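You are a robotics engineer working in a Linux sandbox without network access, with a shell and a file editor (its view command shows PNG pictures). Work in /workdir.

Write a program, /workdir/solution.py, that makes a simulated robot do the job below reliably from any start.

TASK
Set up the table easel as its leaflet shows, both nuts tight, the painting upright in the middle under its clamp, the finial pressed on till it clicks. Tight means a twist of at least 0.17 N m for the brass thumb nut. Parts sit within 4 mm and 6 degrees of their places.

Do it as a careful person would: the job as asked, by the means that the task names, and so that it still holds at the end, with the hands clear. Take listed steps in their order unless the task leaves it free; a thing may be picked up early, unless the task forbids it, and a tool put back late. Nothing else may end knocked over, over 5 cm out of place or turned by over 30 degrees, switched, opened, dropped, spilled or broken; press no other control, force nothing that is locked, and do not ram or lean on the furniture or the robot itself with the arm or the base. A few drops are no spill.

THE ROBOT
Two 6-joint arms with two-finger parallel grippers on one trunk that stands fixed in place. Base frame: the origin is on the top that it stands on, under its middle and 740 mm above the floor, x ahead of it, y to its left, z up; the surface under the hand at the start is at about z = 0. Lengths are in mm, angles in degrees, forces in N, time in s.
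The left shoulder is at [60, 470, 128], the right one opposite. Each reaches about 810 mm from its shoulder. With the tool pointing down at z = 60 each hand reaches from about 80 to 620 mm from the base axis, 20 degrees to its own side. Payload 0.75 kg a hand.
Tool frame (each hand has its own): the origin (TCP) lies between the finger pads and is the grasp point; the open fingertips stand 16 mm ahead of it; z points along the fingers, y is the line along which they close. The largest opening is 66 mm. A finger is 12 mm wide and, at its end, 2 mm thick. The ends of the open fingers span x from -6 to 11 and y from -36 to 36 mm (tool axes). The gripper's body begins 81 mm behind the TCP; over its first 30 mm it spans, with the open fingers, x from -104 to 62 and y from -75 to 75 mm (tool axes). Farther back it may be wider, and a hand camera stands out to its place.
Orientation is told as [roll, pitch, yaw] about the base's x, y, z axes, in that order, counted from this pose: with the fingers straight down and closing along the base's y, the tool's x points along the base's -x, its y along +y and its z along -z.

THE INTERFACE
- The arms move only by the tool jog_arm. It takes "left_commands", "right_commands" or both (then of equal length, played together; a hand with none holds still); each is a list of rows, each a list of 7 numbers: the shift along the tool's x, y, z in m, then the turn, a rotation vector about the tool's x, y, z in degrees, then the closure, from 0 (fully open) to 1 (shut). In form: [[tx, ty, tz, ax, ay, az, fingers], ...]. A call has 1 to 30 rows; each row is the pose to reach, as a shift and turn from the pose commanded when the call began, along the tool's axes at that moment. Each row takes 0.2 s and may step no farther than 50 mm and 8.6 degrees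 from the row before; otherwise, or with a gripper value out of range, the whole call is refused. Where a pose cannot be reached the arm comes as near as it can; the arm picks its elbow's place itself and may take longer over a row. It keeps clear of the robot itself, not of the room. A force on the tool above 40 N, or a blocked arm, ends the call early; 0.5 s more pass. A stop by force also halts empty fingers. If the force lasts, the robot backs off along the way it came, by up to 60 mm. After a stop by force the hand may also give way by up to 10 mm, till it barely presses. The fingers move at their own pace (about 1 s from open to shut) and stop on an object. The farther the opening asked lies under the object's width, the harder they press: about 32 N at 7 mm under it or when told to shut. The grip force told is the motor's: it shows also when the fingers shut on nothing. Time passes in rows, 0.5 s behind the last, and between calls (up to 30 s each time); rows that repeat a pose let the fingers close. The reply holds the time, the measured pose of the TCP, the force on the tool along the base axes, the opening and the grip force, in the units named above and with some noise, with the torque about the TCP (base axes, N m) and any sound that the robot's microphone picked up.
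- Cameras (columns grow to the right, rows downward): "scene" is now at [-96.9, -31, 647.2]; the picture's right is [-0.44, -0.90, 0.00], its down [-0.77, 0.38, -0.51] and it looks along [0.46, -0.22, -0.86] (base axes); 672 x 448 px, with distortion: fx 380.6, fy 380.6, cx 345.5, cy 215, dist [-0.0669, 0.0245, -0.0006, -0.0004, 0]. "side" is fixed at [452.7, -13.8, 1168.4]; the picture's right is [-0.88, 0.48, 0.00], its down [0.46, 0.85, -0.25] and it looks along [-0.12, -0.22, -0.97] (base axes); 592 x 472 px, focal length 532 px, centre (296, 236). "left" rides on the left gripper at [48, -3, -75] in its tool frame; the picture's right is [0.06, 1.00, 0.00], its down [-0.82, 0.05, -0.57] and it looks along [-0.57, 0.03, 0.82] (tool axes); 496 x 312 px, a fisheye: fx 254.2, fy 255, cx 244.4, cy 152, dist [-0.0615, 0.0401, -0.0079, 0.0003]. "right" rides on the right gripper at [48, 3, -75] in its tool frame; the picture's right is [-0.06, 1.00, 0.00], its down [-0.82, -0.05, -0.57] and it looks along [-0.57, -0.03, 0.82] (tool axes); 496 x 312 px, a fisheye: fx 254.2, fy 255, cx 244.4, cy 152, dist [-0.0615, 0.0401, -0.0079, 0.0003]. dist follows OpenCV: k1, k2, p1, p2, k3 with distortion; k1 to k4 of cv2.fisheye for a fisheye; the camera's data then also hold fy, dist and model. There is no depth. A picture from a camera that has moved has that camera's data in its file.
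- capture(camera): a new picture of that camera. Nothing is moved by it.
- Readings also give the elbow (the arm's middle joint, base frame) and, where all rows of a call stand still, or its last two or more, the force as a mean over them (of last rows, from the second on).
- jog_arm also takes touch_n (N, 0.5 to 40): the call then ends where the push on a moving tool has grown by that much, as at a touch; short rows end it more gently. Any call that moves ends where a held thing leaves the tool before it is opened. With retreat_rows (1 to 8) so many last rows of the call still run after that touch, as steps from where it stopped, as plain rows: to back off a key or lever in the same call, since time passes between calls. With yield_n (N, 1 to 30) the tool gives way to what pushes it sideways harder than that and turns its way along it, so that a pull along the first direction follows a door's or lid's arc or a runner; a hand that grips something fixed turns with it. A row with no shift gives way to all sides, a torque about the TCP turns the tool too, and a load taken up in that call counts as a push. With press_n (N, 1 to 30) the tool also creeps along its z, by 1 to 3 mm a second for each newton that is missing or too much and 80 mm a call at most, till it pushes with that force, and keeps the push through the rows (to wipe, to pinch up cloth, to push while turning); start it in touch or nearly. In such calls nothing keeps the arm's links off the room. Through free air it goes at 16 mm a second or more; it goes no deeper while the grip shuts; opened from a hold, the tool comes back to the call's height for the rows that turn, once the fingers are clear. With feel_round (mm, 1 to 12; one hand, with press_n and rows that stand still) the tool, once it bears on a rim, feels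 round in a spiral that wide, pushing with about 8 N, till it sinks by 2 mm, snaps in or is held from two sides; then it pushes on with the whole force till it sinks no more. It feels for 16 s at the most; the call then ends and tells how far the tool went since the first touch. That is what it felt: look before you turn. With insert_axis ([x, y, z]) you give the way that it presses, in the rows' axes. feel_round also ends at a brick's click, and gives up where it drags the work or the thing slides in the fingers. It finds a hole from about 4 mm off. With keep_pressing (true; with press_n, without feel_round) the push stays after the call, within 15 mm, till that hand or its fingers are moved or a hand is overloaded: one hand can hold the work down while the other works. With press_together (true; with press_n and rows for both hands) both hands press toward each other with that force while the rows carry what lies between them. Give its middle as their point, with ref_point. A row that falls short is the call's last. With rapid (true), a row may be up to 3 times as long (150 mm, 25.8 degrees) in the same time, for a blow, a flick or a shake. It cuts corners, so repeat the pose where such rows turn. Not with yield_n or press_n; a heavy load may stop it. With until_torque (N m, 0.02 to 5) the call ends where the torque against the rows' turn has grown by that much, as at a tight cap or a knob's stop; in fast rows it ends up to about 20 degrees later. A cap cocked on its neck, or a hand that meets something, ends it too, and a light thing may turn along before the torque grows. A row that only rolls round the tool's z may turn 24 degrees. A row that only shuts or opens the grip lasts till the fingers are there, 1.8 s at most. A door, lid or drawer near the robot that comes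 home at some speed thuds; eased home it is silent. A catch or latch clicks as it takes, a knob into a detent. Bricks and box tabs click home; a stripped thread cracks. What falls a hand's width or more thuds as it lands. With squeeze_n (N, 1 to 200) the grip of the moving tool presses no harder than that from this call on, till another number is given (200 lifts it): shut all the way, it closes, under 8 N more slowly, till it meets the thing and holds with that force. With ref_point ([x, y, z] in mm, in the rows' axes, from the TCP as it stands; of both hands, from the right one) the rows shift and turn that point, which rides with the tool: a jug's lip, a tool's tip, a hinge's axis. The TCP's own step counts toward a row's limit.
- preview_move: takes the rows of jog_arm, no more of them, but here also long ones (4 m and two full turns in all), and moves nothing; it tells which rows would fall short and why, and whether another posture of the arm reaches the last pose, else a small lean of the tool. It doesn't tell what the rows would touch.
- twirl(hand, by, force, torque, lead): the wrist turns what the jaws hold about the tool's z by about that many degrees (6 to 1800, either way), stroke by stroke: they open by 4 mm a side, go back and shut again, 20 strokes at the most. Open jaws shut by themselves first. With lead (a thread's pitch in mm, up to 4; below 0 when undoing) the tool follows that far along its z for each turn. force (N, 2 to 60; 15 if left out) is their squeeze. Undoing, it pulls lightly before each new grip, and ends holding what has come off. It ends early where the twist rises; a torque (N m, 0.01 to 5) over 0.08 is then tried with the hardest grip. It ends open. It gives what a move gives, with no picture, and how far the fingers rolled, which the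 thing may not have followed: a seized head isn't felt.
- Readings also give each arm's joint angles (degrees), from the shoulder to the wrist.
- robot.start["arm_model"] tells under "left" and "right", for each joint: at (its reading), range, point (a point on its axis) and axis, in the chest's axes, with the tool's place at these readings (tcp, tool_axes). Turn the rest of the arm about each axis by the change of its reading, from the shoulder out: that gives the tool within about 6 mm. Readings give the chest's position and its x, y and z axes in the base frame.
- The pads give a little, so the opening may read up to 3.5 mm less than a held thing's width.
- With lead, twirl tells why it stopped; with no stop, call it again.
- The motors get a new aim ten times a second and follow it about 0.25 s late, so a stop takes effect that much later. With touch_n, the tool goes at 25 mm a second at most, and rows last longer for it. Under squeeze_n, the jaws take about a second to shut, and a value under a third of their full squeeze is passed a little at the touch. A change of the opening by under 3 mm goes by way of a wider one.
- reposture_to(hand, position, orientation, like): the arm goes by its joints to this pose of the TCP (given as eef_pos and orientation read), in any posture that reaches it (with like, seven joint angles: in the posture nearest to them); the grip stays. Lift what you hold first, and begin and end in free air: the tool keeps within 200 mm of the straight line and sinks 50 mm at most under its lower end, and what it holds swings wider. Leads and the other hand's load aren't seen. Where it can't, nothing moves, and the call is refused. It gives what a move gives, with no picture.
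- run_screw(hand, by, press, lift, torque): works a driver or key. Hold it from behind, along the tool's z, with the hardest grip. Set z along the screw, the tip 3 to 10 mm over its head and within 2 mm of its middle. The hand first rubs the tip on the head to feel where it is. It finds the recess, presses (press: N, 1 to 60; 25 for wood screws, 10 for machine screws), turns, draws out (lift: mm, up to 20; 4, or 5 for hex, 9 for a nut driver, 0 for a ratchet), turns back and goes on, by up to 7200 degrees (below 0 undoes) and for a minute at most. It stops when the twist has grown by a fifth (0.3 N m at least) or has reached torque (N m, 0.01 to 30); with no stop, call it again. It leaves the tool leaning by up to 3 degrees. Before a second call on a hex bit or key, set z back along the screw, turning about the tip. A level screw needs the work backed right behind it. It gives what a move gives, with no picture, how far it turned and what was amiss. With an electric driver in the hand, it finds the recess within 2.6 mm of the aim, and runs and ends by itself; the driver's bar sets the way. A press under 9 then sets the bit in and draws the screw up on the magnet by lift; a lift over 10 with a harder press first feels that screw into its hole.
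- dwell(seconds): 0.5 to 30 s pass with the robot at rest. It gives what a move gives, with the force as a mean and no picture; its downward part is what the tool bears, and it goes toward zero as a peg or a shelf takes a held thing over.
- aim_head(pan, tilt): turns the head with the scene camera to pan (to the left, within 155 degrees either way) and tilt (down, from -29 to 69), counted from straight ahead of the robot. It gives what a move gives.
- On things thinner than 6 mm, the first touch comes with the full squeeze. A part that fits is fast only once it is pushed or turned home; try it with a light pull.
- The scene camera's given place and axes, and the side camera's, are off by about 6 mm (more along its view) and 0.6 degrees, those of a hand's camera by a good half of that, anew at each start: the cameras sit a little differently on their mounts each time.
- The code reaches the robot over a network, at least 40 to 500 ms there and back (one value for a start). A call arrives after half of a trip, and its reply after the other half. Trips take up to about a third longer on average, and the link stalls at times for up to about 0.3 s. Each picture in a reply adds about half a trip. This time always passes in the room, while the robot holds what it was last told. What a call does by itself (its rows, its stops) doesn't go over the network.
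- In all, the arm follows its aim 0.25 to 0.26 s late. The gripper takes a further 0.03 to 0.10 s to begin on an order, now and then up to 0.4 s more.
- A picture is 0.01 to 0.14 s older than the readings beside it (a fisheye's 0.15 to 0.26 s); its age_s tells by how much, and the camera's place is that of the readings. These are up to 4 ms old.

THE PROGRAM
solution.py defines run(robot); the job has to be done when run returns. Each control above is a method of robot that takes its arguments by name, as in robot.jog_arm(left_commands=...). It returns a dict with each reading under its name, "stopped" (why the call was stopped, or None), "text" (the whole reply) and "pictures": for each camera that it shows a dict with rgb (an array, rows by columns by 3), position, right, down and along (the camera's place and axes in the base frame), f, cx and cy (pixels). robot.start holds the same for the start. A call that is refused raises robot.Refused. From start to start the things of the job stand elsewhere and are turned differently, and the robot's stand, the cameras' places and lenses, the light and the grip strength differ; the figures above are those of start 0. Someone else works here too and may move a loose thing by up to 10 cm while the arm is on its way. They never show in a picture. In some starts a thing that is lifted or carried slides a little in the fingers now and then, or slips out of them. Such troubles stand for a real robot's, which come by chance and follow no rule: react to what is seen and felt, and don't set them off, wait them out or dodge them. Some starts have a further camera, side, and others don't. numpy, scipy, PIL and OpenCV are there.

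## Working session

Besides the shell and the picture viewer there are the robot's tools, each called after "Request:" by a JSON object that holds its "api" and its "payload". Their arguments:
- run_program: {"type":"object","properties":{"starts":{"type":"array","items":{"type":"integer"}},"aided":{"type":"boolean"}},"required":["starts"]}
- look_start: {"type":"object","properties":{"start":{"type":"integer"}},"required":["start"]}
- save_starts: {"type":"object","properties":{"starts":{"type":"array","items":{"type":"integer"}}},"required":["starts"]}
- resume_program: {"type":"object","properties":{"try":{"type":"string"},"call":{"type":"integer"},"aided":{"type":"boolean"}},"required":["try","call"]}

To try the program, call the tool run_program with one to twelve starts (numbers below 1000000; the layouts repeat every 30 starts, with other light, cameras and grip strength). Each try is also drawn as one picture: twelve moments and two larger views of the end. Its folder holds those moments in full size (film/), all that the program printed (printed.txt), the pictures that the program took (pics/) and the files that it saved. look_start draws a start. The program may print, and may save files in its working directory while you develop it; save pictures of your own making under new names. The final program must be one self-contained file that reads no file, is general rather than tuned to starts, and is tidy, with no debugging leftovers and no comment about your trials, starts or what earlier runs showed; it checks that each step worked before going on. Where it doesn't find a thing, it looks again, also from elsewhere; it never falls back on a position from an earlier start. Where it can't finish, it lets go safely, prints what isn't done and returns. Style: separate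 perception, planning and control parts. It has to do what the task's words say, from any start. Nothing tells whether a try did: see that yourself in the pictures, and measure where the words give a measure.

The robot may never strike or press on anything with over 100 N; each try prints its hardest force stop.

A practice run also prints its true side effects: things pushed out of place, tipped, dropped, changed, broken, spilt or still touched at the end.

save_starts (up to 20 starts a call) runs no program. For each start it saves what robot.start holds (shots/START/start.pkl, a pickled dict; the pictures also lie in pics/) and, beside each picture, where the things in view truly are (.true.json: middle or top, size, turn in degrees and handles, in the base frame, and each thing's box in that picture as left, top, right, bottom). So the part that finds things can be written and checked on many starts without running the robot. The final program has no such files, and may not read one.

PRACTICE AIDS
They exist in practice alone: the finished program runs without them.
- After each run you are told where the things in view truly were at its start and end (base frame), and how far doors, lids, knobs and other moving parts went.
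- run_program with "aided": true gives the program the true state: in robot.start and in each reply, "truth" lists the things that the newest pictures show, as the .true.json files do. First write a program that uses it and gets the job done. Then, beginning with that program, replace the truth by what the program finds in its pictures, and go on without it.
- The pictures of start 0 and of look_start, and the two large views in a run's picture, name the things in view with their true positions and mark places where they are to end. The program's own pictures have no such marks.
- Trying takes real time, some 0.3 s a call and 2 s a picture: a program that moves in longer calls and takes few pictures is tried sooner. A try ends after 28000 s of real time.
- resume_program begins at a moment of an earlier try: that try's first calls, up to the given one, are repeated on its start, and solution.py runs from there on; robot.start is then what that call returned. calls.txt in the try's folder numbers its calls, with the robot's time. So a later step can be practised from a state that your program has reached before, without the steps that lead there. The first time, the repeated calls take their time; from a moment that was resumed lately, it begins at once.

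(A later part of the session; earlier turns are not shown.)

Request:
{"api": "run_program", "payload": {"starts": [660,661,662,663,664,665,666,667,668,669,670,671], "aided": true}}

```text
start 660: the program ran to its end; ended at 1061 s after 652 calls; force stops 0; side effects: none; picture: runs/059_start660/film.png
truly, at the start (base frame, mm): easel base middle [280.0, -221.0, 28.0], turned -81.0 degrees; easel post middle [304.0, -411.0, 84.0], turned -86.0 degrees; square collar middle [406.0, -51.0, 11.0], turned -67.0 degrees; easel post middle [359.0, -407.0, 84.0], turned -86.0 degrees; square collar middle [286.0, -63.0, 11.0], turned -126.0 degrees; canvas ledge middle [177.0, 40.0, 8.0], turned -60.0 degrees; head rail middle [302.0, 51.0, 7.0], turned -75.0 degrees; easel mast middle [414.0, -403.0, 106.0], turned -86.0 degrees; tulip painting middle [491.0, -48.0, 83.0], turned -124.0 degrees; canvas clamp middle [427.0, 70.0, 10.0], turned -82.0 degrees; water dipper middle [405.0, -535.0, 19.0], turned -84.0 degrees; short round brush middle [209.0, -418.0, 70.0], turned -86.0 degrees; short round brush middle [254.0, -414.0, 70.0], turned -86.0 degrees; brass thumb nut middle [325.0, -536.0, 7.0], turned 5.0 degrees; brass thumb nut middle [217.0, -507.0, 7.0], turned -15.0 degrees; wooden finial middle [341.0, -493.0, 11.0], turned 0.0 degrees
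truly, at the end (base frame, mm): easel base middle [280.0, -221.0, 28.0], turned -81.0 degrees; easel post middle [305.0, -166.0, 105.0], turned 9.0 degrees; square collar middle [297.0, -167.0, 63.0], turned -81.0 degrees; easel post middle [319.0, -265.0, 105.0], turned -81.0 degrees; square collar middle [312.0, -266.0, 63.0], turned -171.0 degrees; canvas ledge middle [297.0, -218.0, 83.0], turned -81.0 degrees; head rail middle [323.0, -214.0, 162.0], turned -82.0 degrees; easel mast middle [414.0, -403.0, 106.0], turned -86.0 degrees; tulip painting middle [491.0, -48.0, 83.0], turned -124.0 degrees; canvas clamp middle [427.0, 70.0, 10.0], turned -82.0 degrees; water dipper middle [217.0, -155.0, 31.0], turned 68.0 degrees; short round brush middle [209.0, -418.0, 70.0], turned -86.0 degrees; short round brush middle [254.0, -414.0, 70.0], turned -86.0 degrees; brass thumb nut middle [495.0, -402.0, 13.0], turned -116.0 degrees; brass thumb nut middle [319.0, -164.0, 182.0], turned -60.0 degrees; wooden finial middle [341.0, -493.0, 11.0], turned 0.0 degrees
cpu 170

start 661: the program ran to its end; ended at 1956 s after 768 calls; force stops 0; side effects: none; picture: runs/059_start661/film.png
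truly, at the start (base frame, mm): easel base middle [242.0, -230.0, 28.0], turned -90.0 degrees; easel post middle [336.0, -410.0, 84.0], turned -84.0 degrees; square collar middle [392.0, -129.0, 11.0], turned -105.0 degrees; easel post middle [390.0, -405.0, 84.0], turned -84.0 degrees; square collar middle [375.0, -31.0, 11.0], turned -89.0 degrees; canvas ledge middle [181.0, 13.0, 8.0], turned -99.0 degrees; head rail middle [308.0, 8.0, 7.0], turned -89.0 degrees; easel mast middle [445.0, -399.0, 106.0], turned -84.0 degrees; tulip painting middle [454.0, -27.0, 83.0], turned -107.0 degrees; canvas clamp middle [376.0, 73.0, 10.0], turned -113.0 degrees; water dipper middle [398.0, -504.0, 19.0], turned -84.0 degrees; short round brush middle [241.0, -420.0, 70.0], turned -84.0 degrees; short round brush middle [286.0, -415.0, 70.0], turned -84.0 degrees; brass thumb nut middle [294.0, -526.0, 7.0], turned -27.0 degrees; brass thumb nut middle [175.0, -471.0, 7.0], turned 9.0 degrees; wooden finial middle [348.0, -482.0, 11.0], turned 0.0 degrees
truly, at the end (base frame, mm): easel base middle [242.0, -230.0, 28.0], turned -90.0 degrees; easel post middle [275.0, -180.0, 105.0], turned 0.0 degrees; square collar middle [267.0, -279.0, 63.0], turned -90.0 degrees; easel post middle [275.0, -280.0, 105.0], turned -90.0 degrees; square collar middle [267.0, -179.0, 63.0], turned -90.0 degrees; canvas ledge middle [260.0, -229.0, 83.0], turned -90.0 degrees; head rail middle [286.0, -230.0, 162.0], turned -90.0 degrees; easel mast middle [445.0, -399.0, 106.0], turned -85.0 degrees; tulip painting middle [454.0, -27.0, 83.0], turned -107.0 degrees; canvas clamp middle [376.0, 73.0, 10.0], turned -113.0 degrees; water dipper middle [190.0, -154.0, 31.0], turned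 -86.0 degrees; short round brush middle [372.0, -425.0, 61.0], turned 97.0 degrees; short round brush middle [167.0, -36.0, 64.0], turned 27.0 degrees; brass thumb nut middle [290.0, -179.0, 182.0], turned 5.0 degrees; brass thumb nut middle [289.0, -280.0, 182.0], turned -99.0 degrees; wooden finial middle [348.0, -482.0, 11.0], turned 0.0 degrees
cpu 524

start 662: the program ran to its end; ended at 1826 s after 533 calls; force stops 0; side effects: none; picture: runs/059_start662/film.png
truly, at the start (base frame, mm): easel base middle [261.0, -224.0, 28.0], turned -84.0 degrees; easel post middle [338.0, -398.0, 84.0], turned -89.0 degrees; square collar middle [351.0, -59.0, 11.0], turned -111.0 degrees; easel post middle [393.0, -397.0, 84.0], turned -89.0 degrees; square collar middle [303.0, -51.0, 11.0], turned -103.0 degrees; canvas ledge middle [162.0, 0.0, 8.0], turned -109.0 degrees; head rail middle [275.0, 50.0, 7.0], turned -83.0 degrees; easel mast middle [448.0, -395.0, 106.0], turned -89.0 degrees; tulip painting middle [453.0, -41.0, 83.0], turned -78.0 degrees; canvas clamp middle [363.0, 103.0, 10.0], turned -79.0 degrees; water dipper middle [496.0, -494.0, 19.0], turned -119.0 degrees; short round brush middle [243.0, -400.0, 70.0], turned -89.0 degrees; short round brush middle [288.0, -399.0, 70.0], turned -89.0 degrees; brass thumb nut middle [216.0, -469.0, 7.0], turned -22.0 degrees; brass thumb nut middle [279.0, -510.0, 7.0], turned 2.0 degrees; wooden finial middle [386.0, -476.0, 11.0], turned 21.0 degrees
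truly, at the end (base frame, mm): 
cpu 926

start 663: the program ran to its end; ended at 2065 s after 821 calls; force stops 0; side effects: none; picture: runs/059_start663/film.png
truly, at the start (base frame, mm): easel base middle [321.0, -217.0, 28.0], turned -80.0 degrees; easel post middle [300.0, -411.0, 84.0], turned -88.0 degrees; square collar middle [342.0, -40.0, 11.0], turned -98.0 degrees; easel post middle [355.0, -409.0, 84.0], turned -88.0 degrees; square collar middle [411.0, -38.0, 11.0], turned -66.0 degrees; canvas ledge middle [155.0, 23.0, 8.0], turned -56.0 degrees; head rail middle [276.0, 12.0, 7.0], turned -109.0 degrees; easel mast middle [410.0, -407.0, 106.0], turned -88.0 degrees; tulip painting middle [492.0, -15.0, 83.0], turned -105.0 degrees; canvas clamp middle [387.0, 66.0, 10.0], turned -91.0 degrees; water dipper middle [433.0, -531.0, 19.0], turned -87.0 degrees; short round brush middle [205.0, -414.0, 70.0], turned -88.0 degrees; short round brush middle [250.0, -412.0, 70.0], turned -88.0 degrees; brass thumb nut middle [188.0, -509.0, 7.0], turned 6.0 degrees; brass thumb nut middle [285.0, -499.0, 7.0], turned -9.0 degrees; wooden finial middle [346.0, -484.0, 11.0], turned -14.0 degrees
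truly, at the end (base frame, mm): easel base middle [322.0, -217.0, 28.0], turned -80.0 degrees; easel post middle [362.0, -261.0, 105.0], turned 10.0 degrees; square collar middle [337.0, -163.0, 63.0], turned -170.0 degrees; easel post middle [345.0, -162.0, 105.0], turned -80.0 degrees; square collar middle [355.0, -262.0, 63.0], turned -80.0 degrees; canvas ledge middle [171.0, 1.0, 8.0], turned -89.0 degrees; head rail middle [365.0, -209.0, 162.0], turned -80.0 degrees; easel mast middle [410.0, -408.0, 106.0], turned -89.0 degrees; tulip painting middle [492.0, -15.0, 83.0], turned -105.0 degrees; canvas clamp middle [387.0, 66.0, 10.0], turned -91.0 degrees; water dipper middle [257.0, -151.0, 31.0], turned -172.0 degrees; short round brush middle [205.0, -414.0, 70.0], turned -88.0 degrees; short round brush middle [250.0, -412.0, 70.0], turned -89.0 degrees; brass thumb nut middle [360.0, -159.0, 182.0], turned -60.0 degrees; brass thumb nut middle [408.0, -341.0, 12.0], turned 120.0 degrees; wooden finial middle [346.0, -484.0, 11.0], turned -14.0 degrees
cpu 544

start 664: the program ran to its end; ended at 885 s after 390 calls; force stops 0; side effects: none; picture: runs/059_start664/film.png
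truly, at the start (base frame, mm): easel base middle [297.0, -220.0, 28.0], turned -80.0 degrees; easel post middle [325.0, -415.0, 84.0], turned -92.0 degrees; square collar middle [439.0, -135.0, 11.0], turned -114.0 degrees; easel post middle [380.0, -417.0, 84.0], turned -92.0 degrees; square collar middle [380.0, 22.0, 11.0], turned -56.0 degrees; canvas ledge middle [117.0, -40.0, 8.0], turned -78.0 degrees; head rail middle [316.0, 19.0, 7.0], turned -100.0 degrees; easel mast middle [435.0, -419.0, 106.0], turned -92.0 degrees; tulip painting middle [512.0, 2.0, 83.0], turned -111.0 degrees; canvas clamp middle [392.0, 115.0, 10.0], turned -111.0 degrees; water dipper middle [451.0, -490.0, 19.0], turned -74.0 degrees; short round brush middle [230.0, -411.0, 70.0], turned -92.0 degrees; short round brush middle [275.0, -413.0, 70.0], turned -92.0 degrees; brass thumb nut middle [148.0, -346.0, 7.0], turned 31.0 degrees; brass thumb nut middle [284.0, -521.0, 7.0], turned 4.0 degrees; wooden finial middle [359.0, -487.0, 11.0], turned -27.0 degrees
truly, at the end (base frame, mm): easel base middle [297.0, -220.0, 28.0], turned -80.0 degrees; easel post middle [321.0, -166.0, 105.0], turned -80.0 degrees; square collar middle [330.0, -265.0, 63.0], turned -170.0 degrees; easel post middle [337.0, -264.0, 105.0], turned -80.0 degrees; square collar middle [313.0, -167.0, 63.0], turned -80.0 degrees; canvas ledge middle [314.0, -217.0, 83.0], turned -80.0 degrees; head rail middle [340.0, -213.0, 162.0], turned -80.0 degrees; easel mast middle [435.0, -419.0, 106.0], turned -92.0 degrees; tulip painting middle [512.0, 2.0, 83.0], turned -111.0 degrees; canvas clamp middle [392.0, 115.0, 10.0], turned -111.0 degrees; water dipper middle [514.0, -626.0, 20.0],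 turned -86.0 degrees; short round brush middle [230.0, -411.0, 70.0], turned -92.0 degrees; short round brush middle [358.0, -437.0, 61.0], turned 115.0 degrees; brass thumb nut middle [335.0, -163.0, 182.0], turned -112.0 degrees; brass thumb nut middle [352.0, -262.0, 182.0], turned 45.0 degrees; wooden finial middle [359.0, -487.0, 11.0], turned -27.0 degrees
cpu 251

start 665: the program ran to its end; ended at 959 s after 480 calls; force stops 0; side effects: none; picture: runs/059_start665/film.png
truly, at the start (base frame, mm): easel base middle [249.0, -228.0, 28.0], turned -84.0 degrees; easel post middle [321.0, -411.0, 84.0], turned -93.0 degrees; square collar middle [355.0, -51.0, 11.0], turned -87.0 degrees; easel post middle [376.0, -414.0, 84.0], turned -93.0 degrees; square collar middle [371.0, 11.0, 11.0], turned -80.0 degrees; canvas ledge middle [164.0, 32.0, 8.0], turned -100.0 degrees; head rail middle [277.0, 11.0, 7.0], turned -105.0 degrees; easel mast middle [431.0, -416.0, 106.0], turned -93.0 degrees; tulip painting middle [455.0, -15.0, 83.0], turned -102.0 degrees; canvas clamp middle [379.0, 107.0, 10.0], turned -99.0 degrees; water dipper middle [319.0, -545.0, 19.0], turned -116.0 degrees; short round brush middle [227.0, -407.0, 70.0], turned -93.0 degrees; short round brush middle [272.0, -409.0, 70.0], turned -93.0 degrees; brass thumb nut middle [181.0, -477.0, 7.0], turned 7.0 degrees; brass thumb nut middle [232.0, -492.0, 7.0], turned -14.0 degrees; wooden finial middle [275.0, -489.0, 11.0], turned -3.0 degrees
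truly, at the end (base frame, mm): easel base middle [249.0, -228.0, 28.0], turned -84.0 degrees; easel post middle [287.0, -274.0, 105.0], turned -174.0 degrees; square collar middle [269.0, -176.0, 63.0], turned -84.0 degrees; easel post middle [276.0, -175.0, 105.0], turned -84.0 degrees; square collar middle [279.0, -275.0, 63.0], turned -84.0 degrees; canvas ledge middle [179.0, -3.0, 8.0], turned -90.0 degrees; head rail middle [293.0, -223.0, 162.0], turned -84.0 degrees; easel mast middle [431.0, -417.0, 106.0], turned -93.0 degrees; tulip painting middle [458.0, -17.0, 83.0], turned -94.0 degrees; canvas clamp middle [379.0, 107.0, 10.0], turned -99.0 degrees; water dipper middle [189.0, -158.0, 31.0], turned 28.0 degrees; short round brush middle [226.0, -407.0, 70.0], turned -93.0 degrees; short round brush middle [271.0, -409.0, 70.0], turned -93.0 degrees; brass thumb nut middle [291.0, -173.0, 182.0], turned -175.0 degrees; brass thumb nut middle [301.0, -273.0, 182.0], turned -117.0 degrees; wooden finial middle [275.0, -489.0, 11.0], turned -3.0 degrees
cpu 253

start 666: the program ran to its end; ended at 809 s after 432 calls; force stops 0; side effects: none; picture: runs/059_start666/film.png
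truly, at the start (base frame, mm): easel base middle [310.0, -233.0, 28.0], turned -92.0 degrees; easel post middle [344.0, -419.0, 84.0], turned -89.0 degrees; square collar middle [399.0, -76.0, 11.0], turned -115.0 degrees; easel post middle [399.0, -418.0, 84.0], turned -89.0 degrees; square collar middle [257.0, -65.0, 11.0], turned -82.0 degrees; canvas ledge middle [152.0, -118.0, 8.0], turned -71.0 degrees; head rail middle [295.0, 34.0, 7.0], turned -106.0 degrees; easel mast middle [454.0, -418.0, 106.0], turned -89.0 degrees; tulip painting middle [467.0, -15.0, 83.0], turned -85.0 degrees; canvas clamp middle [409.0, 86.0, 10.0], turned -95.0 degrees; water dipper middle [406.0, -526.0, 19.0], turned -57.0 degrees; short round brush middle [249.0, -420.0, 70.0], turned -89.0 degrees; short round brush middle [294.0, -419.0, 70.0], turned -89.0 degrees; brass thumb nut middle [181.0, -491.0, 7.0], turned -21.0 degrees; brass thumb nut middle [248.0, -509.0, 7.0], turned -23.0 degrees; wooden finial middle [338.0, -526.0, 11.0], turned 7.0 degrees
truly, at the end (base frame, mm): easel base middle [310.0, -233.0, 28.0], turned -92.0 degrees; easel post middle [344.0, -184.0, 105.0], turned -1.0 degrees; square collar middle [334.0, -284.0, 63.0], turned -92.0 degrees; easel post middle [342.0, -284.0, 105.0], turned -91.0 degrees; square collar middle [337.0, -184.0, 63.0], turned 179.0 degrees; canvas ledge middle [328.0, -233.0, 83.0], turned -92.0 degrees; head rail middle [354.0, -234.0, 162.0], turned -92.0 degrees; easel mast middle [172.0, -33.0, 100.0], turned -120.0 degrees; tulip painting middle [467.0, -15.0, 83.0], turned -85.0 degrees; canvas clamp middle [409.0, 86.0, 10.0], turned -95.0 degrees; water dipper middle [261.0, -156.0, 31.0], turned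 -31.0 degrees; short round brush middle [248.0, -420.0, 70.0], turned -89.0 degrees; short round brush middle [293.0, -419.0, 70.0], turned -89.0 degrees; brass thumb nut middle [356.0, -284.0, 182.0], turned -87.0 degrees; brass thumb nut middle [359.0, -184.0, 182.0], turned -149.0 degrees; wooden finial middle [338.0, -526.0, 11.0], turned 7.0 degrees
cpu 179

start 667: the program ran to its end; ended at 1401 s after 528 calls; force stops 0; side effects: none; picture: runs/059_start667/film.png
truly, at the start (base frame, mm): easel base middle [310.0, -229.0, 28.0], turned -85.0 degrees; easel post middle [288.0, -401.0, 84.0], turned -89.0 degrees; square collar middle [436.0, -148.0, 11.0], turned -62.0 degrees; easel post middle [343.0, -400.0, 84.0], turned -89.0 degrees; square collar middle [331.0, -74.0, 11.0], turned -98.0 degrees; canvas ledge middle [217.0, 21.0, 8.0], turned -119.0 degrees; head rail middle [313.0, 39.0, 7.0], turned -90.0 degrees; easel mast middle [398.0, -399.0, 106.0], turned -89.0 degrees; tulip painting middle [462.0, -3.0, 83.0], turned -101.0 degrees; canvas clamp middle [380.0, 98.0, 10.0], turned -96.0 degrees; water dipper middle [433.0, -512.0, 19.0], turned -80.0 degrees; short round brush middle [193.0, -402.0, 70.0], turned -89.0 degrees; short round brush middle [238.0, -401.0, 70.0], turned -89.0 degrees; brass thumb nut middle [190.0, -507.0, 7.0], turned -25.0 degrees; brass thumb nut middle [260.0, -465.0, 7.0], turned -3.0 degrees; wooden finial middle [256.0, -506.0, 11.0], turned 11.0 degrees
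truly, at the end (base frame, mm): easel base middle [310.0, -229.0, 28.0], turned -85.0 degrees; easel post middle [339.0, -177.0, 105.0], turned 95.0 degrees; square collar middle [339.0, -277.0, 63.0], turned -175.0 degrees; easel post middle [347.0, -277.0, 105.0], turned -85.0 degrees; square collar middle [331.0, -178.0, 63.0], turned -175.0 degrees; canvas ledge middle [328.0, -228.0, 83.0], turned -85.0 degrees; head rail middle [354.0, -226.0, 162.0], turned -85.0 degrees; easel mast middle [398.0, -399.0, 106.0], turned -89.0 degrees; tulip painting middle [462.0, -3.0, 83.0], turned -101.0 degrees; canvas clamp middle [380.0, 98.0, 10.0], turned -96.0 degrees; water dipper middle [149.0, 33.0, 20.0], turned -149.0 degrees; short round brush middle [193.0, -402.0, 70.0], turned -89.0 degrees; short round brush middle [238.0, -402.0, 70.0], turned -89.0 degrees; brass thumb nut middle [354.0, -176.0, 182.0], turned -94.0 degrees; brass thumb nut middle [362.0, -276.0, 182.0], turned -135.0 degrees; wooden finial middle [256.0, -506.0, 11.0], turned 11.0 degrees
cpu 328

start 668: the program ran to its end; ended at 703 s after 415 calls; force stops 0; side effects: none; picture: runs/059_start668/film.png
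truly, at the start (base frame, mm): easel base middle [329.0, -219.0, 28.0], turned -84.0 degrees; easel post middle [331.0, -403.0, 84.0], turned -87.0 degrees; square collar middle [341.0, 11.0, 11.0], turned -91.0 degrees; easel post middle [386.0, -401.0, 84.0], turned -87.0 degrees; square collar middle [374.0, -66.0, 11.0], turned -102.0 degrees; canvas ledge middle [120.0, -90.0, 8.0], turned -110.0 degrees; head rail middle [249.0, 8.0, 7.0], turned -102.0 degrees; easel mast middle [441.0, -398.0, 106.0], turned -87.0 degrees; tulip painting middle [467.0, 20.0, 83.0], turned -83.0 degrees; canvas clamp middle [355.0, 60.0, 10.0], turned -92.0 degrees; water dipper middle [421.0, -478.0, 19.0], turned -89.0 degrees; short round brush middle [236.0, -408.0, 70.0], turned -87.0 degrees; short round brush middle [281.0, -406.0, 70.0], turned -87.0 degrees; brass thumb nut middle [188.0, -493.0, 7.0], turned -29.0 degrees; brass thumb nut middle [237.0, -524.0, 7.0], turned -23.0 degrees; wooden finial middle [336.0, -508.0, 11.0], turned 6.0 degrees
truly, at the end (base frame, mm): easel base middle [329.0, -219.0, 28.0], turned -84.0 degrees; easel post middle [356.0, -166.0, 105.0], turned -174.0 degrees; square collar middle [349.0, -167.0, 63.0], turned -174.0 degrees; easel post middle [367.0, -266.0, 105.0], turned -84.0 degrees; square collar middle [359.0, -266.0, 63.0], turned -174.0 degrees; canvas ledge middle [346.0, -217.0, 83.0], turned -84.0 degrees; head rail middle [373.0, -215.0, 162.0], turned -84.0 degrees; easel mast middle [441.0, -398.0, 106.0], turned -87.0 degrees; tulip painting middle [467.0, 20.0, 83.0], turned -83.0 degrees; canvas clamp middle [355.0, 60.0, 10.0], turned -92.0 degrees; water dipper middle [269.0, -150.0, 31.0], turned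 95.0 degrees; short round brush middle [236.0, -408.0, 70.0], turned -87.0 degrees; short round brush middle [281.0, -406.0, 70.0], turned -87.0 degrees; brass thumb nut middle [371.0, -164.0, 182.0], turned -92.0 degrees; brass thumb nut middle [380.0, -265.0, 176.0], turned -109.0 degrees; wooden finial middle [336.0, -508.0, 11.0], turned 6.0 degrees
cpu 115

start 669: the program ran to its end; ended at 1307 s after 608 calls; force stops 0; side effects: none; picture: runs/059_start669/film.png
truly, at the start (base frame, mm): easel base middle [339.0, -219.0, 28.0], turned -89.0 degrees; easel post middle [276.0, -395.0, 84.0], turned -93.0 degrees; square collar middle [496.0, -164.0, 11.0], turned -87.0 degrees; easel post middle [331.0, -398.0, 84.0], turned -93.0 degrees; square collar middle [412.0, -24.0, 11.0], turned -77.0 degrees; canvas ledge middle [210.0, 1.0, 8.0], turned -104.0 degrees; head rail middle [303.0, -1.0, 7.0], turned -91.0 degrees; easel mast middle [386.0, -401.0, 106.0], turned -93.0 degrees; tulip painting middle [519.0, 30.0, 83.0], turned -112.0 degrees; canvas clamp middle [358.0, 113.0, 10.0], turned -67.0 degrees; water dipper middle [463.0, -405.0, 19.0], turned -63.0 degrees; short round brush middle [181.0, -389.0, 70.0], turned -93.0 degrees; short round brush middle [226.0, -392.0, 70.0], turned -93.0 degrees; brass thumb nut middle [242.0, -529.0, 7.0], turned 15.0 degrees; brass thumb nut middle [182.0, -501.0, 7.0], turned 12.0 degrees; wooden finial middle [435.0, -466.0, 11.0], turned -8.0 degrees
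truly, at the end (base frame, mm): easel base middle [339.0, -219.0, 28.0], turned -89.0 degrees; easel post middle [371.0, -168.0, 105.0], turned 91.0 degrees; square collar middle [365.0, -268.0, 63.0], turned -179.0 degrees; easel post middle [373.0, -268.0, 105.0], turned -89.0 degrees; square collar middle [363.0, -168.0, 63.0], turned -89.0 degrees; canvas ledge middle [357.0, -218.0, 83.0], turned -89.0 degrees; head rail middle [383.0, -218.0, 162.0], turned -89.0 degrees; easel mast middle [150.0, 0.0, 100.0], turned -90.0 degrees; tulip painting middle [519.0, 30.0, 83.0], turned -112.0 degrees; canvas clamp middle [358.0, 113.0, 10.0], turned -67.0 degrees; water dipper middle [286.0, -145.0, 31.0], turned 117.0 degrees; short round brush middle [179.0, -390.0, 70.0], turned -93.0 degrees; short round brush middle [224.0, -392.0, 70.0], turned -93.0 degrees; brass thumb nut middle [388.0, -267.0, 182.0], turned -45.0 degrees; brass thumb nut middle [386.0, -168.0, 182.0], turned -65.0 degrees; wooden finial middle [435.0, -466.0, 11.0], turned -8.0 degrees
cpu 330

start 670: the program ran to its end; ended at 776 s after 415 calls; force stops 0; side effects: none; picture: runs/059_start670/film.png
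truly, at the start (base frame, mm): easel base middle [333.0, -156.0, 28.0], turned -88.0 degrees; easel post middle [237.0, -355.0, 84.0], turned -83.0 degrees; square collar middle [455.0, -37.0, 11.0], turned -103.0 degrees; easel post middle [292.0, -348.0, 84.0], turned -83.0 degrees; square collar middle [355.0, 75.0, 11.0], turned -82.0 degrees; canvas ledge middle [113.0, -43.0, 8.0], turned -87.0 degrees; head rail middle [266.0, 72.0, 7.0], turned -120.0 degrees; easel mast middle [346.0, -342.0, 106.0], turned -83.0 degrees; tulip painting middle [520.0, 58.0, 83.0], turned -79.0 degrees; canvas clamp middle [375.0, 167.0, 10.0], turned -56.0 degrees; water dipper middle [441.0, -429.0, 19.0], turned -88.0 degrees; short round brush middle [143.0, -366.0, 70.0], turned -83.0 degrees; short round brush middle [188.0, -360.0, 70.0], turned -83.0 degrees; brass thumb nut middle [236.0, -463.0, 7.0], turned -12.0 degrees; brass thumb nut middle [298.0, -475.0, 7.0], turned 13.0 degrees; wooden finial middle [426.0, -319.0, 11.0], turned 0.0 degrees
truly, at the end (base frame, mm): easel base middle [332.0, -156.0, 28.0], turned -88.0 degrees; easel post middle [363.0, -105.0, 105.0], turned -178.0 degrees; square collar middle [359.0, -205.0, 63.0], turned -88.0 degrees; easel post middle [367.0, -204.0, 105.0], turned -88.0 degrees; square collar middle [355.0, -105.0, 63.0], turned -88.0 degrees; canvas ledge middle [350.0, -155.0, 83.0], turned -88.0 degrees; head rail middle [376.0, -154.0, 162.0], turned -88.0 degrees; easel mast middle [346.0, -342.0, 106.0], turned -83.0 degrees; tulip painting middle [520.0, 58.0, 83.0], turned -79.0 degrees; canvas clamp middle [375.0, 167.0, 10.0], turned -56.0 degrees; water dipper middle [277.0, -82.0, 31.0], turned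 -128.0 degrees; short round brush middle [143.0, -366.0, 70.0], turned -83.0 degrees; short round brush middle [187.0, -360.0, 70.0], turned -83.0 degrees; brass thumb nut middle [378.0, -104.0, 182.0], turned -66.0 degrees; brass thumb nut middle [381.0, -204.0, 176.0], turned -103.0 degrees; wooden finial middle [426.0, -319.0, 11.0], turned 0.0 degrees
cpu 167

start 671: the program ran to its end; ended at 2481 s after 605 calls; force stops 0; side effects: none; picture: runs/059_start671/film.png
truly, at the start (base frame, mm): easel base middle [276.0, -219.0, 28.0], turned -85.0 degrees; easel post middle [322.0, -414.0, 84.0], turned -87.0 degrees; square collar middle [455.0, -163.0, 11.0], turned -102.0 degrees; easel post middle [377.0, -411.0, 84.0], turned -87.0 degrees; square collar middle [333.0, -67.0, 11.0], turned -103.0 degrees; canvas ledge middle [220.0, 39.0, 8.0], turned -105.0 degrees; head rail middle [318.0, 39.0, 7.0], turned -98.0 degrees; easel mast middle [432.0, -409.0, 106.0], turned -87.0 degrees; tulip painting middle [504.0, 23.0, 83.0], turned -108.0 degrees; canvas clamp middle [387.0, 106.0, 10.0], turned -108.0 degrees; water dipper middle [419.0, -539.0, 19.0], turned -118.0 degrees; short round brush middle [228.0, -419.0, 70.0], turned -87.0 degrees; short round brush middle [273.0, -417.0, 70.0], turned -87.0 degrees; brass thumb nut middle [201.0, -486.0, 7.0], turned 17.0 degrees; brass thumb nut middle [261.0, -513.0, 7.0], turned -32.0 degrees; wooden finial middle [329.0, -492.0, 11.0], turned 12.0 degrees
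truly, at the end (base frame, mm): easel base middle [276.0, -219.0, 28.0], turned -85.0 degrees; easel post middle [304.0, -167.0, 105.0], turned 5.0 degrees; square collar middle [305.0, -267.0, 63.0], turned -176.0 degrees; easel post middle [312.0, -266.0, 105.0], turned -85.0 degrees; square collar middle [297.0, -167.0, 63.0], turned -175.0 degrees; canvas ledge middle [245.0, -54.0, 38.0], turned -76.0 degrees; head rail middle [320.0, -216.0, 162.0], turned -85.0 degrees; easel mast middle [432.0, -409.0, 106.0], turned -87.0 degrees; tulip painting middle [504.0, 23.0, 83.0], turned -108.0 degrees; canvas clamp middle [387.0, 106.0, 10.0], turned -108.0 degrees; water dipper middle [217.0, -148.0, 31.0], turned -105.0 degrees; short round brush middle [227.0, -420.0, 70.0], turned -87.0 degrees; short round brush middle [272.0, -417.0, 70.0], turned -87.0 degrees; brass thumb nut middle [319.0, -166.0, 182.0], turned -151.0 degrees; brass thumb nut middle [327.0, -265.0, 182.0], turned 122.0 degrees; wooden finial middle [329.0, -492.0, 11.0], turned 12.0 degrees
cpu 1610
```

```bash
cd /workdir; for s in 660 661 662 663 664 665 666 667 668 669 670 671; do echo "== $s: $(grep RESULT runs/059_start$s/log.txt | grep -v 'post\|collar' | sed 's/.*RESULT //' | tr '\n' ';')  injected $(grep -c INJECTED runs/059_start$s/log.txt)"; done
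```

```text
== 660: ledge True;head rail True;left nut True;right nut False;dipper True;  injected 3
== 661: ledge True;head rail True;left nut True;right nut True;dipper True;  injected 4
== 662: ledge False;head rail True;left nut True;right nut False;dipper False;  injected 4
== 663: ledge False;head rail True;left nut True;right nut False;dipper True;  injected 3
== 664: ledge True;head rail True;left nut True;right nut True;dipper False;  injected 4
== 665: ledge False;head rail True;left nut True;right nut True;dipper True;  injected 4
== 666: ledge True;head rail True;left nut True;right nut True;dipper True;  injected 4
== 667: ledge True;head rail True;left nut True;right nut True;dipper False;  injected 4
== 668: ledge True;head rail True;left nut True;right nut True;dipper True;  injected 4
== 669: ledge True;head rail True;left nut True;right nut True;dipper True;  injected 4
== 670: ledge True;head rail True;left nut True;right nut True;dipper True;  injected 4
== 671: ledge False;head rail True;left nut True;right nut True;dipper True;  injected 4
```

```bash
cd /workdir; for s in 662 663 665 671; do echo "== $s"; awk '/STEP 4/,/RESULT ledge/' runs/059_start$s/log.txt | grep "INJECTED\|SETBACK\|work\|picked\|RESULT" | cut -c1-150 | head -32; done
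```

```text
== 662
[144 232s]  work ledge [164.  -1.  -0.] right cost 4.54 tilt 0 w 50 open 66.0 
[146 236s]  work ledge [165.  -0.  -0.] right cost 3.73 tilt 0 w 50 open 66.0 
[154 245s]  picked 49.0 q [77. 32. 83. -0. 64.  7.]
[157 251s] INJECTED 9 [ 260. -167.  243.]
[157 251s] SETBACK injected drop
[199 578s] SETBACK no grasp was found
[216 711s]  work ledge [ 159. -108.   92.] right cost 7.91 tilt 15 w 50 open 66.0 
[218 718s] SETBACK the ledge isn't where it was seen
[233 844s] SETBACK no grasp was found
[235 876s] SETBACK no grasp was found
[237 906s] SETBACK no grasp was found
[239 936s] SETBACK no grasp was found
[241 967s] SETBACK no grasp was found
[241 967s] RESULT ledge False
== 663
[146 286s]  work ledge [163.  22.   0.] right cost 4.99 tilt 0 w 50 open 66.0 
[148 292s]  work ledge [163.  22.   1.] right cost 3.95 tilt 0 w 50 open 66.0 
[155 302s]  picked 49.0 q [ 78.  36.  76.  -0.  67. -45.]
[158 308s] INJECTED 5 [229. -36. 173.]
[158 308s] SETBACK injected drop
[161 313s]  work ledge [223.  -8.   8.] right cost 5.5 tilt 0 w 50 open 66.0 
[163 338s]  work ledge [223.  -8.   8.] right cost 4.78 tilt 0 w 50 open 66.0 
[169 362s]  picked 48.9 q [ 78.  28.  92. -21.  53. -16.]
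[173 370s] SETBACK the easel isn't where it was seen
[178 380s] SETBACK the easel isn't where it was seen
[187 398s]  work ledge [180.   0.   0.] right cost 3.87 tilt 0 w 50 open 66.0 
[189 400s]  work ledge [180.   1.   1.] right cost 3.87 tilt 0 w 50 open 66.0 
[197 420s]  picked 49.0 q [ 76.  33.  82.  -0.  65. -14.]
[201 428s] SETBACK the easel isn't where it was seen
[206 438s] SETBACK the easel isn't where it was seen
[216 457s]  work ledge [180.   0.   0.] right cost 3.87 tilt 0 w 50 open 66.0 
[218 459s]  work ledge [180.   0.   1.] right cost 3.86 tilt 0 w 50 open 66.0 
[225 476s]  picked 49.0 q [ 76.  33.  81.  -0.  65. -14.]
[229 484s] SETBACK the easel isn't where it was seen
[234 494s] SETBACK the easel isn't where it was seen
[244 513s]  work ledge [180.   0.   0.] right cost 3.86 tilt 0 w 50 open 66.0 
[246 515s]  work ledge [181.   1.   0.] right cost 3.86 tilt 0 w 50 open 66.0 
[252 532s]  picked 48.9 q [ 76.  34.  81.   0.  65. -14.]
[256 540s] SETBACK the easel isn't where it was seen
[256 540s] RESULT ledge False
== 665
[159 262s]  work ledge [164.  33.  -1.] right cost 4.33 tilt 0 w 50 open 66.0 
[161 266s]  work ledge [165.  34.  -2.] right cost 3.77 tilt 0 w 50 open 66.0 
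[167 273s]  picked 49.2 q [78. 39. 71. -0. 70. -2.]
[170 278s] INJECTED 4 [227. -25. 195.]
[170 278s] SETBACK injected drop
[173 282s]  work ledge [212.  -4.  -0.] right cost 5.0 tilt 0 w 50 open 66.0 
[175 308s]  work ledge [212.  -4.  -1.] right cost 4.89 tilt 0 w 50 open 66.0 
[183 327s]  picked 49.1 q [ 72.  35.  79.   0.  66. -12.]
[187 334s] SETBACK the easel isn't where it was seen
[192 343s] SETBACK the easel isn't where it was seen
[201 358s]  work ledge [180.   0.   0.] right cost 3.73 tilt 0 w 50 open 66.0 
[203 360s]  work ledge [180.  -1.  -1.] right cost 3.73 tilt 0 w 50 open 66.0 
[209 374s]  picked 49.1 q [ 76.  34.  81.  -0.  65. -14.]
[213 381s] SETBACK the easel isn't where it was seen
[218 390s] SETBACK the easel isn't where it was seen
[227 406s]  work ledge [180.   0.   0.] right cost 3.73 tilt 0 w 50 open 66.0 
[229 407s]  work ledge [180.  -0.  -1.] right cost 3.73 tilt 0 w 50 open 66.0 
[236 422s]  picked 49.0 q [ 76.  34.  81.  -0.  65. -14.]
[240 429s] SETBACK the easel isn't where it was seen
[245 438s] SETBACK the easel isn't where it was seen
[255 455s]  work ledge [180.   0.   0.] right cost 3.73 tilt 0 w 50 open 66.0 
[257 456s]  work ledge [180.  -0.  -1.] right cost 3.73 tilt 0 w 50 open 66.0 
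[263 470s]  picked 49.0 q [ 76.  34.  81.   0.  65. -14.]
[267 477s] SETBACK the easel isn't where it was seen
[267 477s] RESULT ledge False
== 671
[147 241s]  work ledge [217.  42.  -1.] right cost 4.37 tilt 0 w 50 open 66.0 
[149 246s]  work ledge [217.  43.  -1.] right cost 3.83 tilt 0 w 50 open 66.0 
[155 252s]  picked 49.3 q [73. 44. 62.  0. 74. -2.]
[158 258s] INJECTED 7 [289. -86. 274.]
[158 258s] SETBACK injected drop
[161 264s]  work ledge [262. -82.  80.] left cost 22.14 tilt -50 w 50 open 66.0 relay [150.  30.   0.]
[166 301s] SETBACK the base wasn't seen well enough to calibrate the left arm
[207 634s] SETBACK no grasp was found
[248 923s] SETBACK no grasp was found
[289 1200s] SETBACK no grasp was found
[330 1497s] SETBACK no grasp was found
[371 1775s] SETBACK no grasp was found
[412 2042s] SETBACK no grasp was found
[412 2042s] RESULT ledge False
```

```bash
cd /workdir; grep "^\[\(16[0-1]\|17[0-9]\|20[0-6]\) " runs/059_start663/log.txt | cut -c1-130 | head -50; echo; grep "^\[\(17[1-3]\|18[4-9]\|19[0-2]\|21[0-3]\) " runs/059_start665/log.txt | cut -c1-130 | head -40; python3 dev/dx.py 2 0.7 059_start663:173 059_start663:201 059_start665:187 059_start665:213
```

```text
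[161 313s]   find ledge 0.63 [362.  70.  -0.] 177 up [-0.  0.  1.]
[161 313s]   find ledge 0.61 [344.  74.  16.] 175 up [ 0. -0. -1.]
[161 313s]   find ledge 0.45 [396.  43.  80.] 60 up [-1. -0.  0.]
[161 313s]   find ledge 0.53 [382.  40.  80.] 84 up [ 1. -0. -0.]
[161 313s]    fit clamp 0.85/182 [-0.2 -0.  -0.   0.  -0.  -0.2]
[161 313s]   find ledge 1.84 [223.  -8.   8.] -74 up [-0.   0.3  0.9]
[161 313s]   find ledge 1.85 [218. -10.  23.] 106 up [ 0.   0.3 -0.9]
[161 313s]   find ledge 0.89 [224. -67.  80.] -121 up [-1. -0. -0.]
[161 313s]   find ledge 1.1 [222. -30.  80.] 79 up [ 1.  0. -0.]
[161 313s]  work ledge [223.  -8.   8.] right cost 5.5 tilt 0 w 50 open 66.0 
[173 370s]    fit ledge 0.76/265 [ 0.1  0.7  0.3 -1.  -0.3 -0.1]
[173 370s]    fit ledge 0.76/264 [ 0.1  0.7  0.3 -1.  -0.3 -0.1]
[173 370s]    fit ledge 0.76/264 [ 0.1  0.7  7.2 -0.9 -0.3 -0.1]
[173 370s]    fit base 0.96/23 [ 0.  -0.1 -0.  -0.  -0.  -0. ]
[173 370s]    fit base 0.96/24 [ 0.8 -0.1 -0.  -0.  -0.   0. ]
[173 370s] SETBACK the easel isn't where it was seen
[178 380s]    fit ledge 0.74/259 [ 0.   0.7  0.3 -1.1  0.  -0.1]
[178 380s]    fit ledge 0.75/263 [ 0.  -0.   0.1 -0.2 -0.  -0. ]
[178 380s]    fit ledge 0.75/262 [ 0.  -0.1  6.9 -0.2  0.  -0. ]
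[178 380s]    fit base 1.00/19 [ 0.1 -0.5 -0.  -0.  -0.  -0. ]
[178 380s]    fit base 1.00/19 [ 0.5 -0.5 -0.  -0.  -0.  -0. ]
[178 380s] SETBACK the easel isn't where it was seen
[201 428s]    fit ledge 0.79/273 [ 0.1  0.1  0.2 -0.1  0.1 -0. ]
[201 428s]    fit ledge 0.79/273 [ 0.1  0.1  0.2 -0.1  0.1 -0. ]
[201 428s]    fit ledge 0.79/274 [ 0.1  0.   7.  -0.1  0.1 -0. ]
[201 428s]    fit base 0.95/19 [ 0.2 -0.5 -0.1 -0.  -0.  -0. ]
[201 428s]    fit base 0.95/19 [ 0.6 -0.5 -0.  -0.  -0.   0. ]
[201 428s] SETBACK the easel isn't where it was seen
[206 438s]    fit ledge 0.80/276 [ 0.1  0.1  0.1 -0.1 -0.  -0.1]
[206 438s]    fit ledge 0.80/277 [ 0.  0.  0.  0. -0. -0.]
[206 438s]    fit ledge 0.79/275 [-0.  -0.   6.9  0.   0.  -0. ]
[206 438s]    fit base 1.00/19 [ 0.  -0.3 -0.  -0.  -0.  -0. ]
[206 438s]    fit base 0.95/18 [ 0.8 -0.3 -0.  -0.  -0.  -0. ]
[206 438s] SETBACK the easel isn't where it was seen

[173 282s]    fit head rail 0.95/217 [ 1.  -0.8 -0.3  0.   0.1 -0.1]
[173 282s]   confirm head rail True colour 0.94 [278.  14.] 75
[173 282s]   find ledge 0.73 [292.  22.  -0.] 75 up [0. 0. 1.]
[173 282s]   find ledge 0.94 [234.  -6.  16.] -96 up [ 0. -0. -1.]
[173 282s]   find ledge 1.18 [281. -26.  80.] -22 up [-1.  0. -0.]
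[173 282s]   find ledge 0.5 [259. -26.  80.] 161 up [1. 0. 0.]
[173 282s]    fit head rail 0.95/217 [ 0.  0. -0.  0.  0.  0.]
[173 282s]   find ledge 0.62 [382. 111.   0.] -97 up [ 0. -0.  1.]
[173 282s]   find ledge 0.53 [399. 114.  23.] 13 up [-0.1  0.  -1. ]
[173 282s]    fit clamp 0.86/175 [-0.6  1.3 -0.  -0.  -0.  -0. ]
[173 282s]   find ledge 1.67 [212.  -4.  -0.] -96 up [ 0. -0.  1.]
[173 282s]   find ledge 1.68 [212.  -4.  16.] 84 up [-0.  0. -1.]
[173 282s]   find ledge 0.99 [235. -66.  80.] 138 up [-1. -0.  0.]
[173 282s]   find ledge 0.97 [217. -62.  80.] -38 up [ 1. -0. -0.]
[173 282s]  work ledge [212.  -4.  -0.] right cost 5.0 tilt 0 w 50 open 66.0 
[187 334s]    fit ledge 0.84/302 [-0.1  0.2  0.   0.2  0.1 -0. ]
[187 334s]    fit ledge 0.84/302 [-0.1  0.2  0.   0.2  0.1 -0. ]
[187 334s]    fit ledge 0.84/302 [-0.1  0.1  6.9  0.2  0.2 -0. ]
[187 334s]    fit base 1.00/22 [ 0.  -0.5 -0.  -0.  -0.  -0. ]
[187 334s]    fit base 1.00/22 [ 0.  -0.6 -0.  -0.  -0.  -0. ]
[187 334s] SETBACK the easel isn't where it was seen
[192 343s]    fit ledge 0.84/302 [-0.1  0.1  0.   0.1  0.  -0. ]
[192 343s]    fit ledge 0.84/301 [-0.  -0.  -0.  -0.1  0.  -0. ]
[192 343s]    fit ledge 0.84/302 [-0.1 -0.   6.8 -0.1  0.  -0. ]
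[192 343s]    fit base 1.00/20 [ 0.  -0.4 -0.  -0.  -0.  -0. ]
[192 343s]    fit base 1.00/20 [ 0.  -0.5 -0.  -0.  -0.  -0.1]
[192 343s] SETBACK the easel isn't where it was seen
[213 381s]    fit ledge 0.86/317 [ 0.1  0.2 -0.1  0.3  0.1 -0.1]
[213 381s]    fit ledge 0.86/317 [ 0.1  0.2 -0.1  0.3  0.1 -0.1]
[213 381s]    fit ledge 0.86/317 [ 0.1  0.2  6.7  0.4  0.1 -0.1]
[213 381s]    fit base 1.00/24 [-0.1 -0.4  0.  -0.   0.  -0. ]
[213 381s]    fit base 1.00/24 [-0.4 -0.4  0.  -0.   0.  -0. ]
[213 381s] SETBACK the easel isn't where it was seen
```

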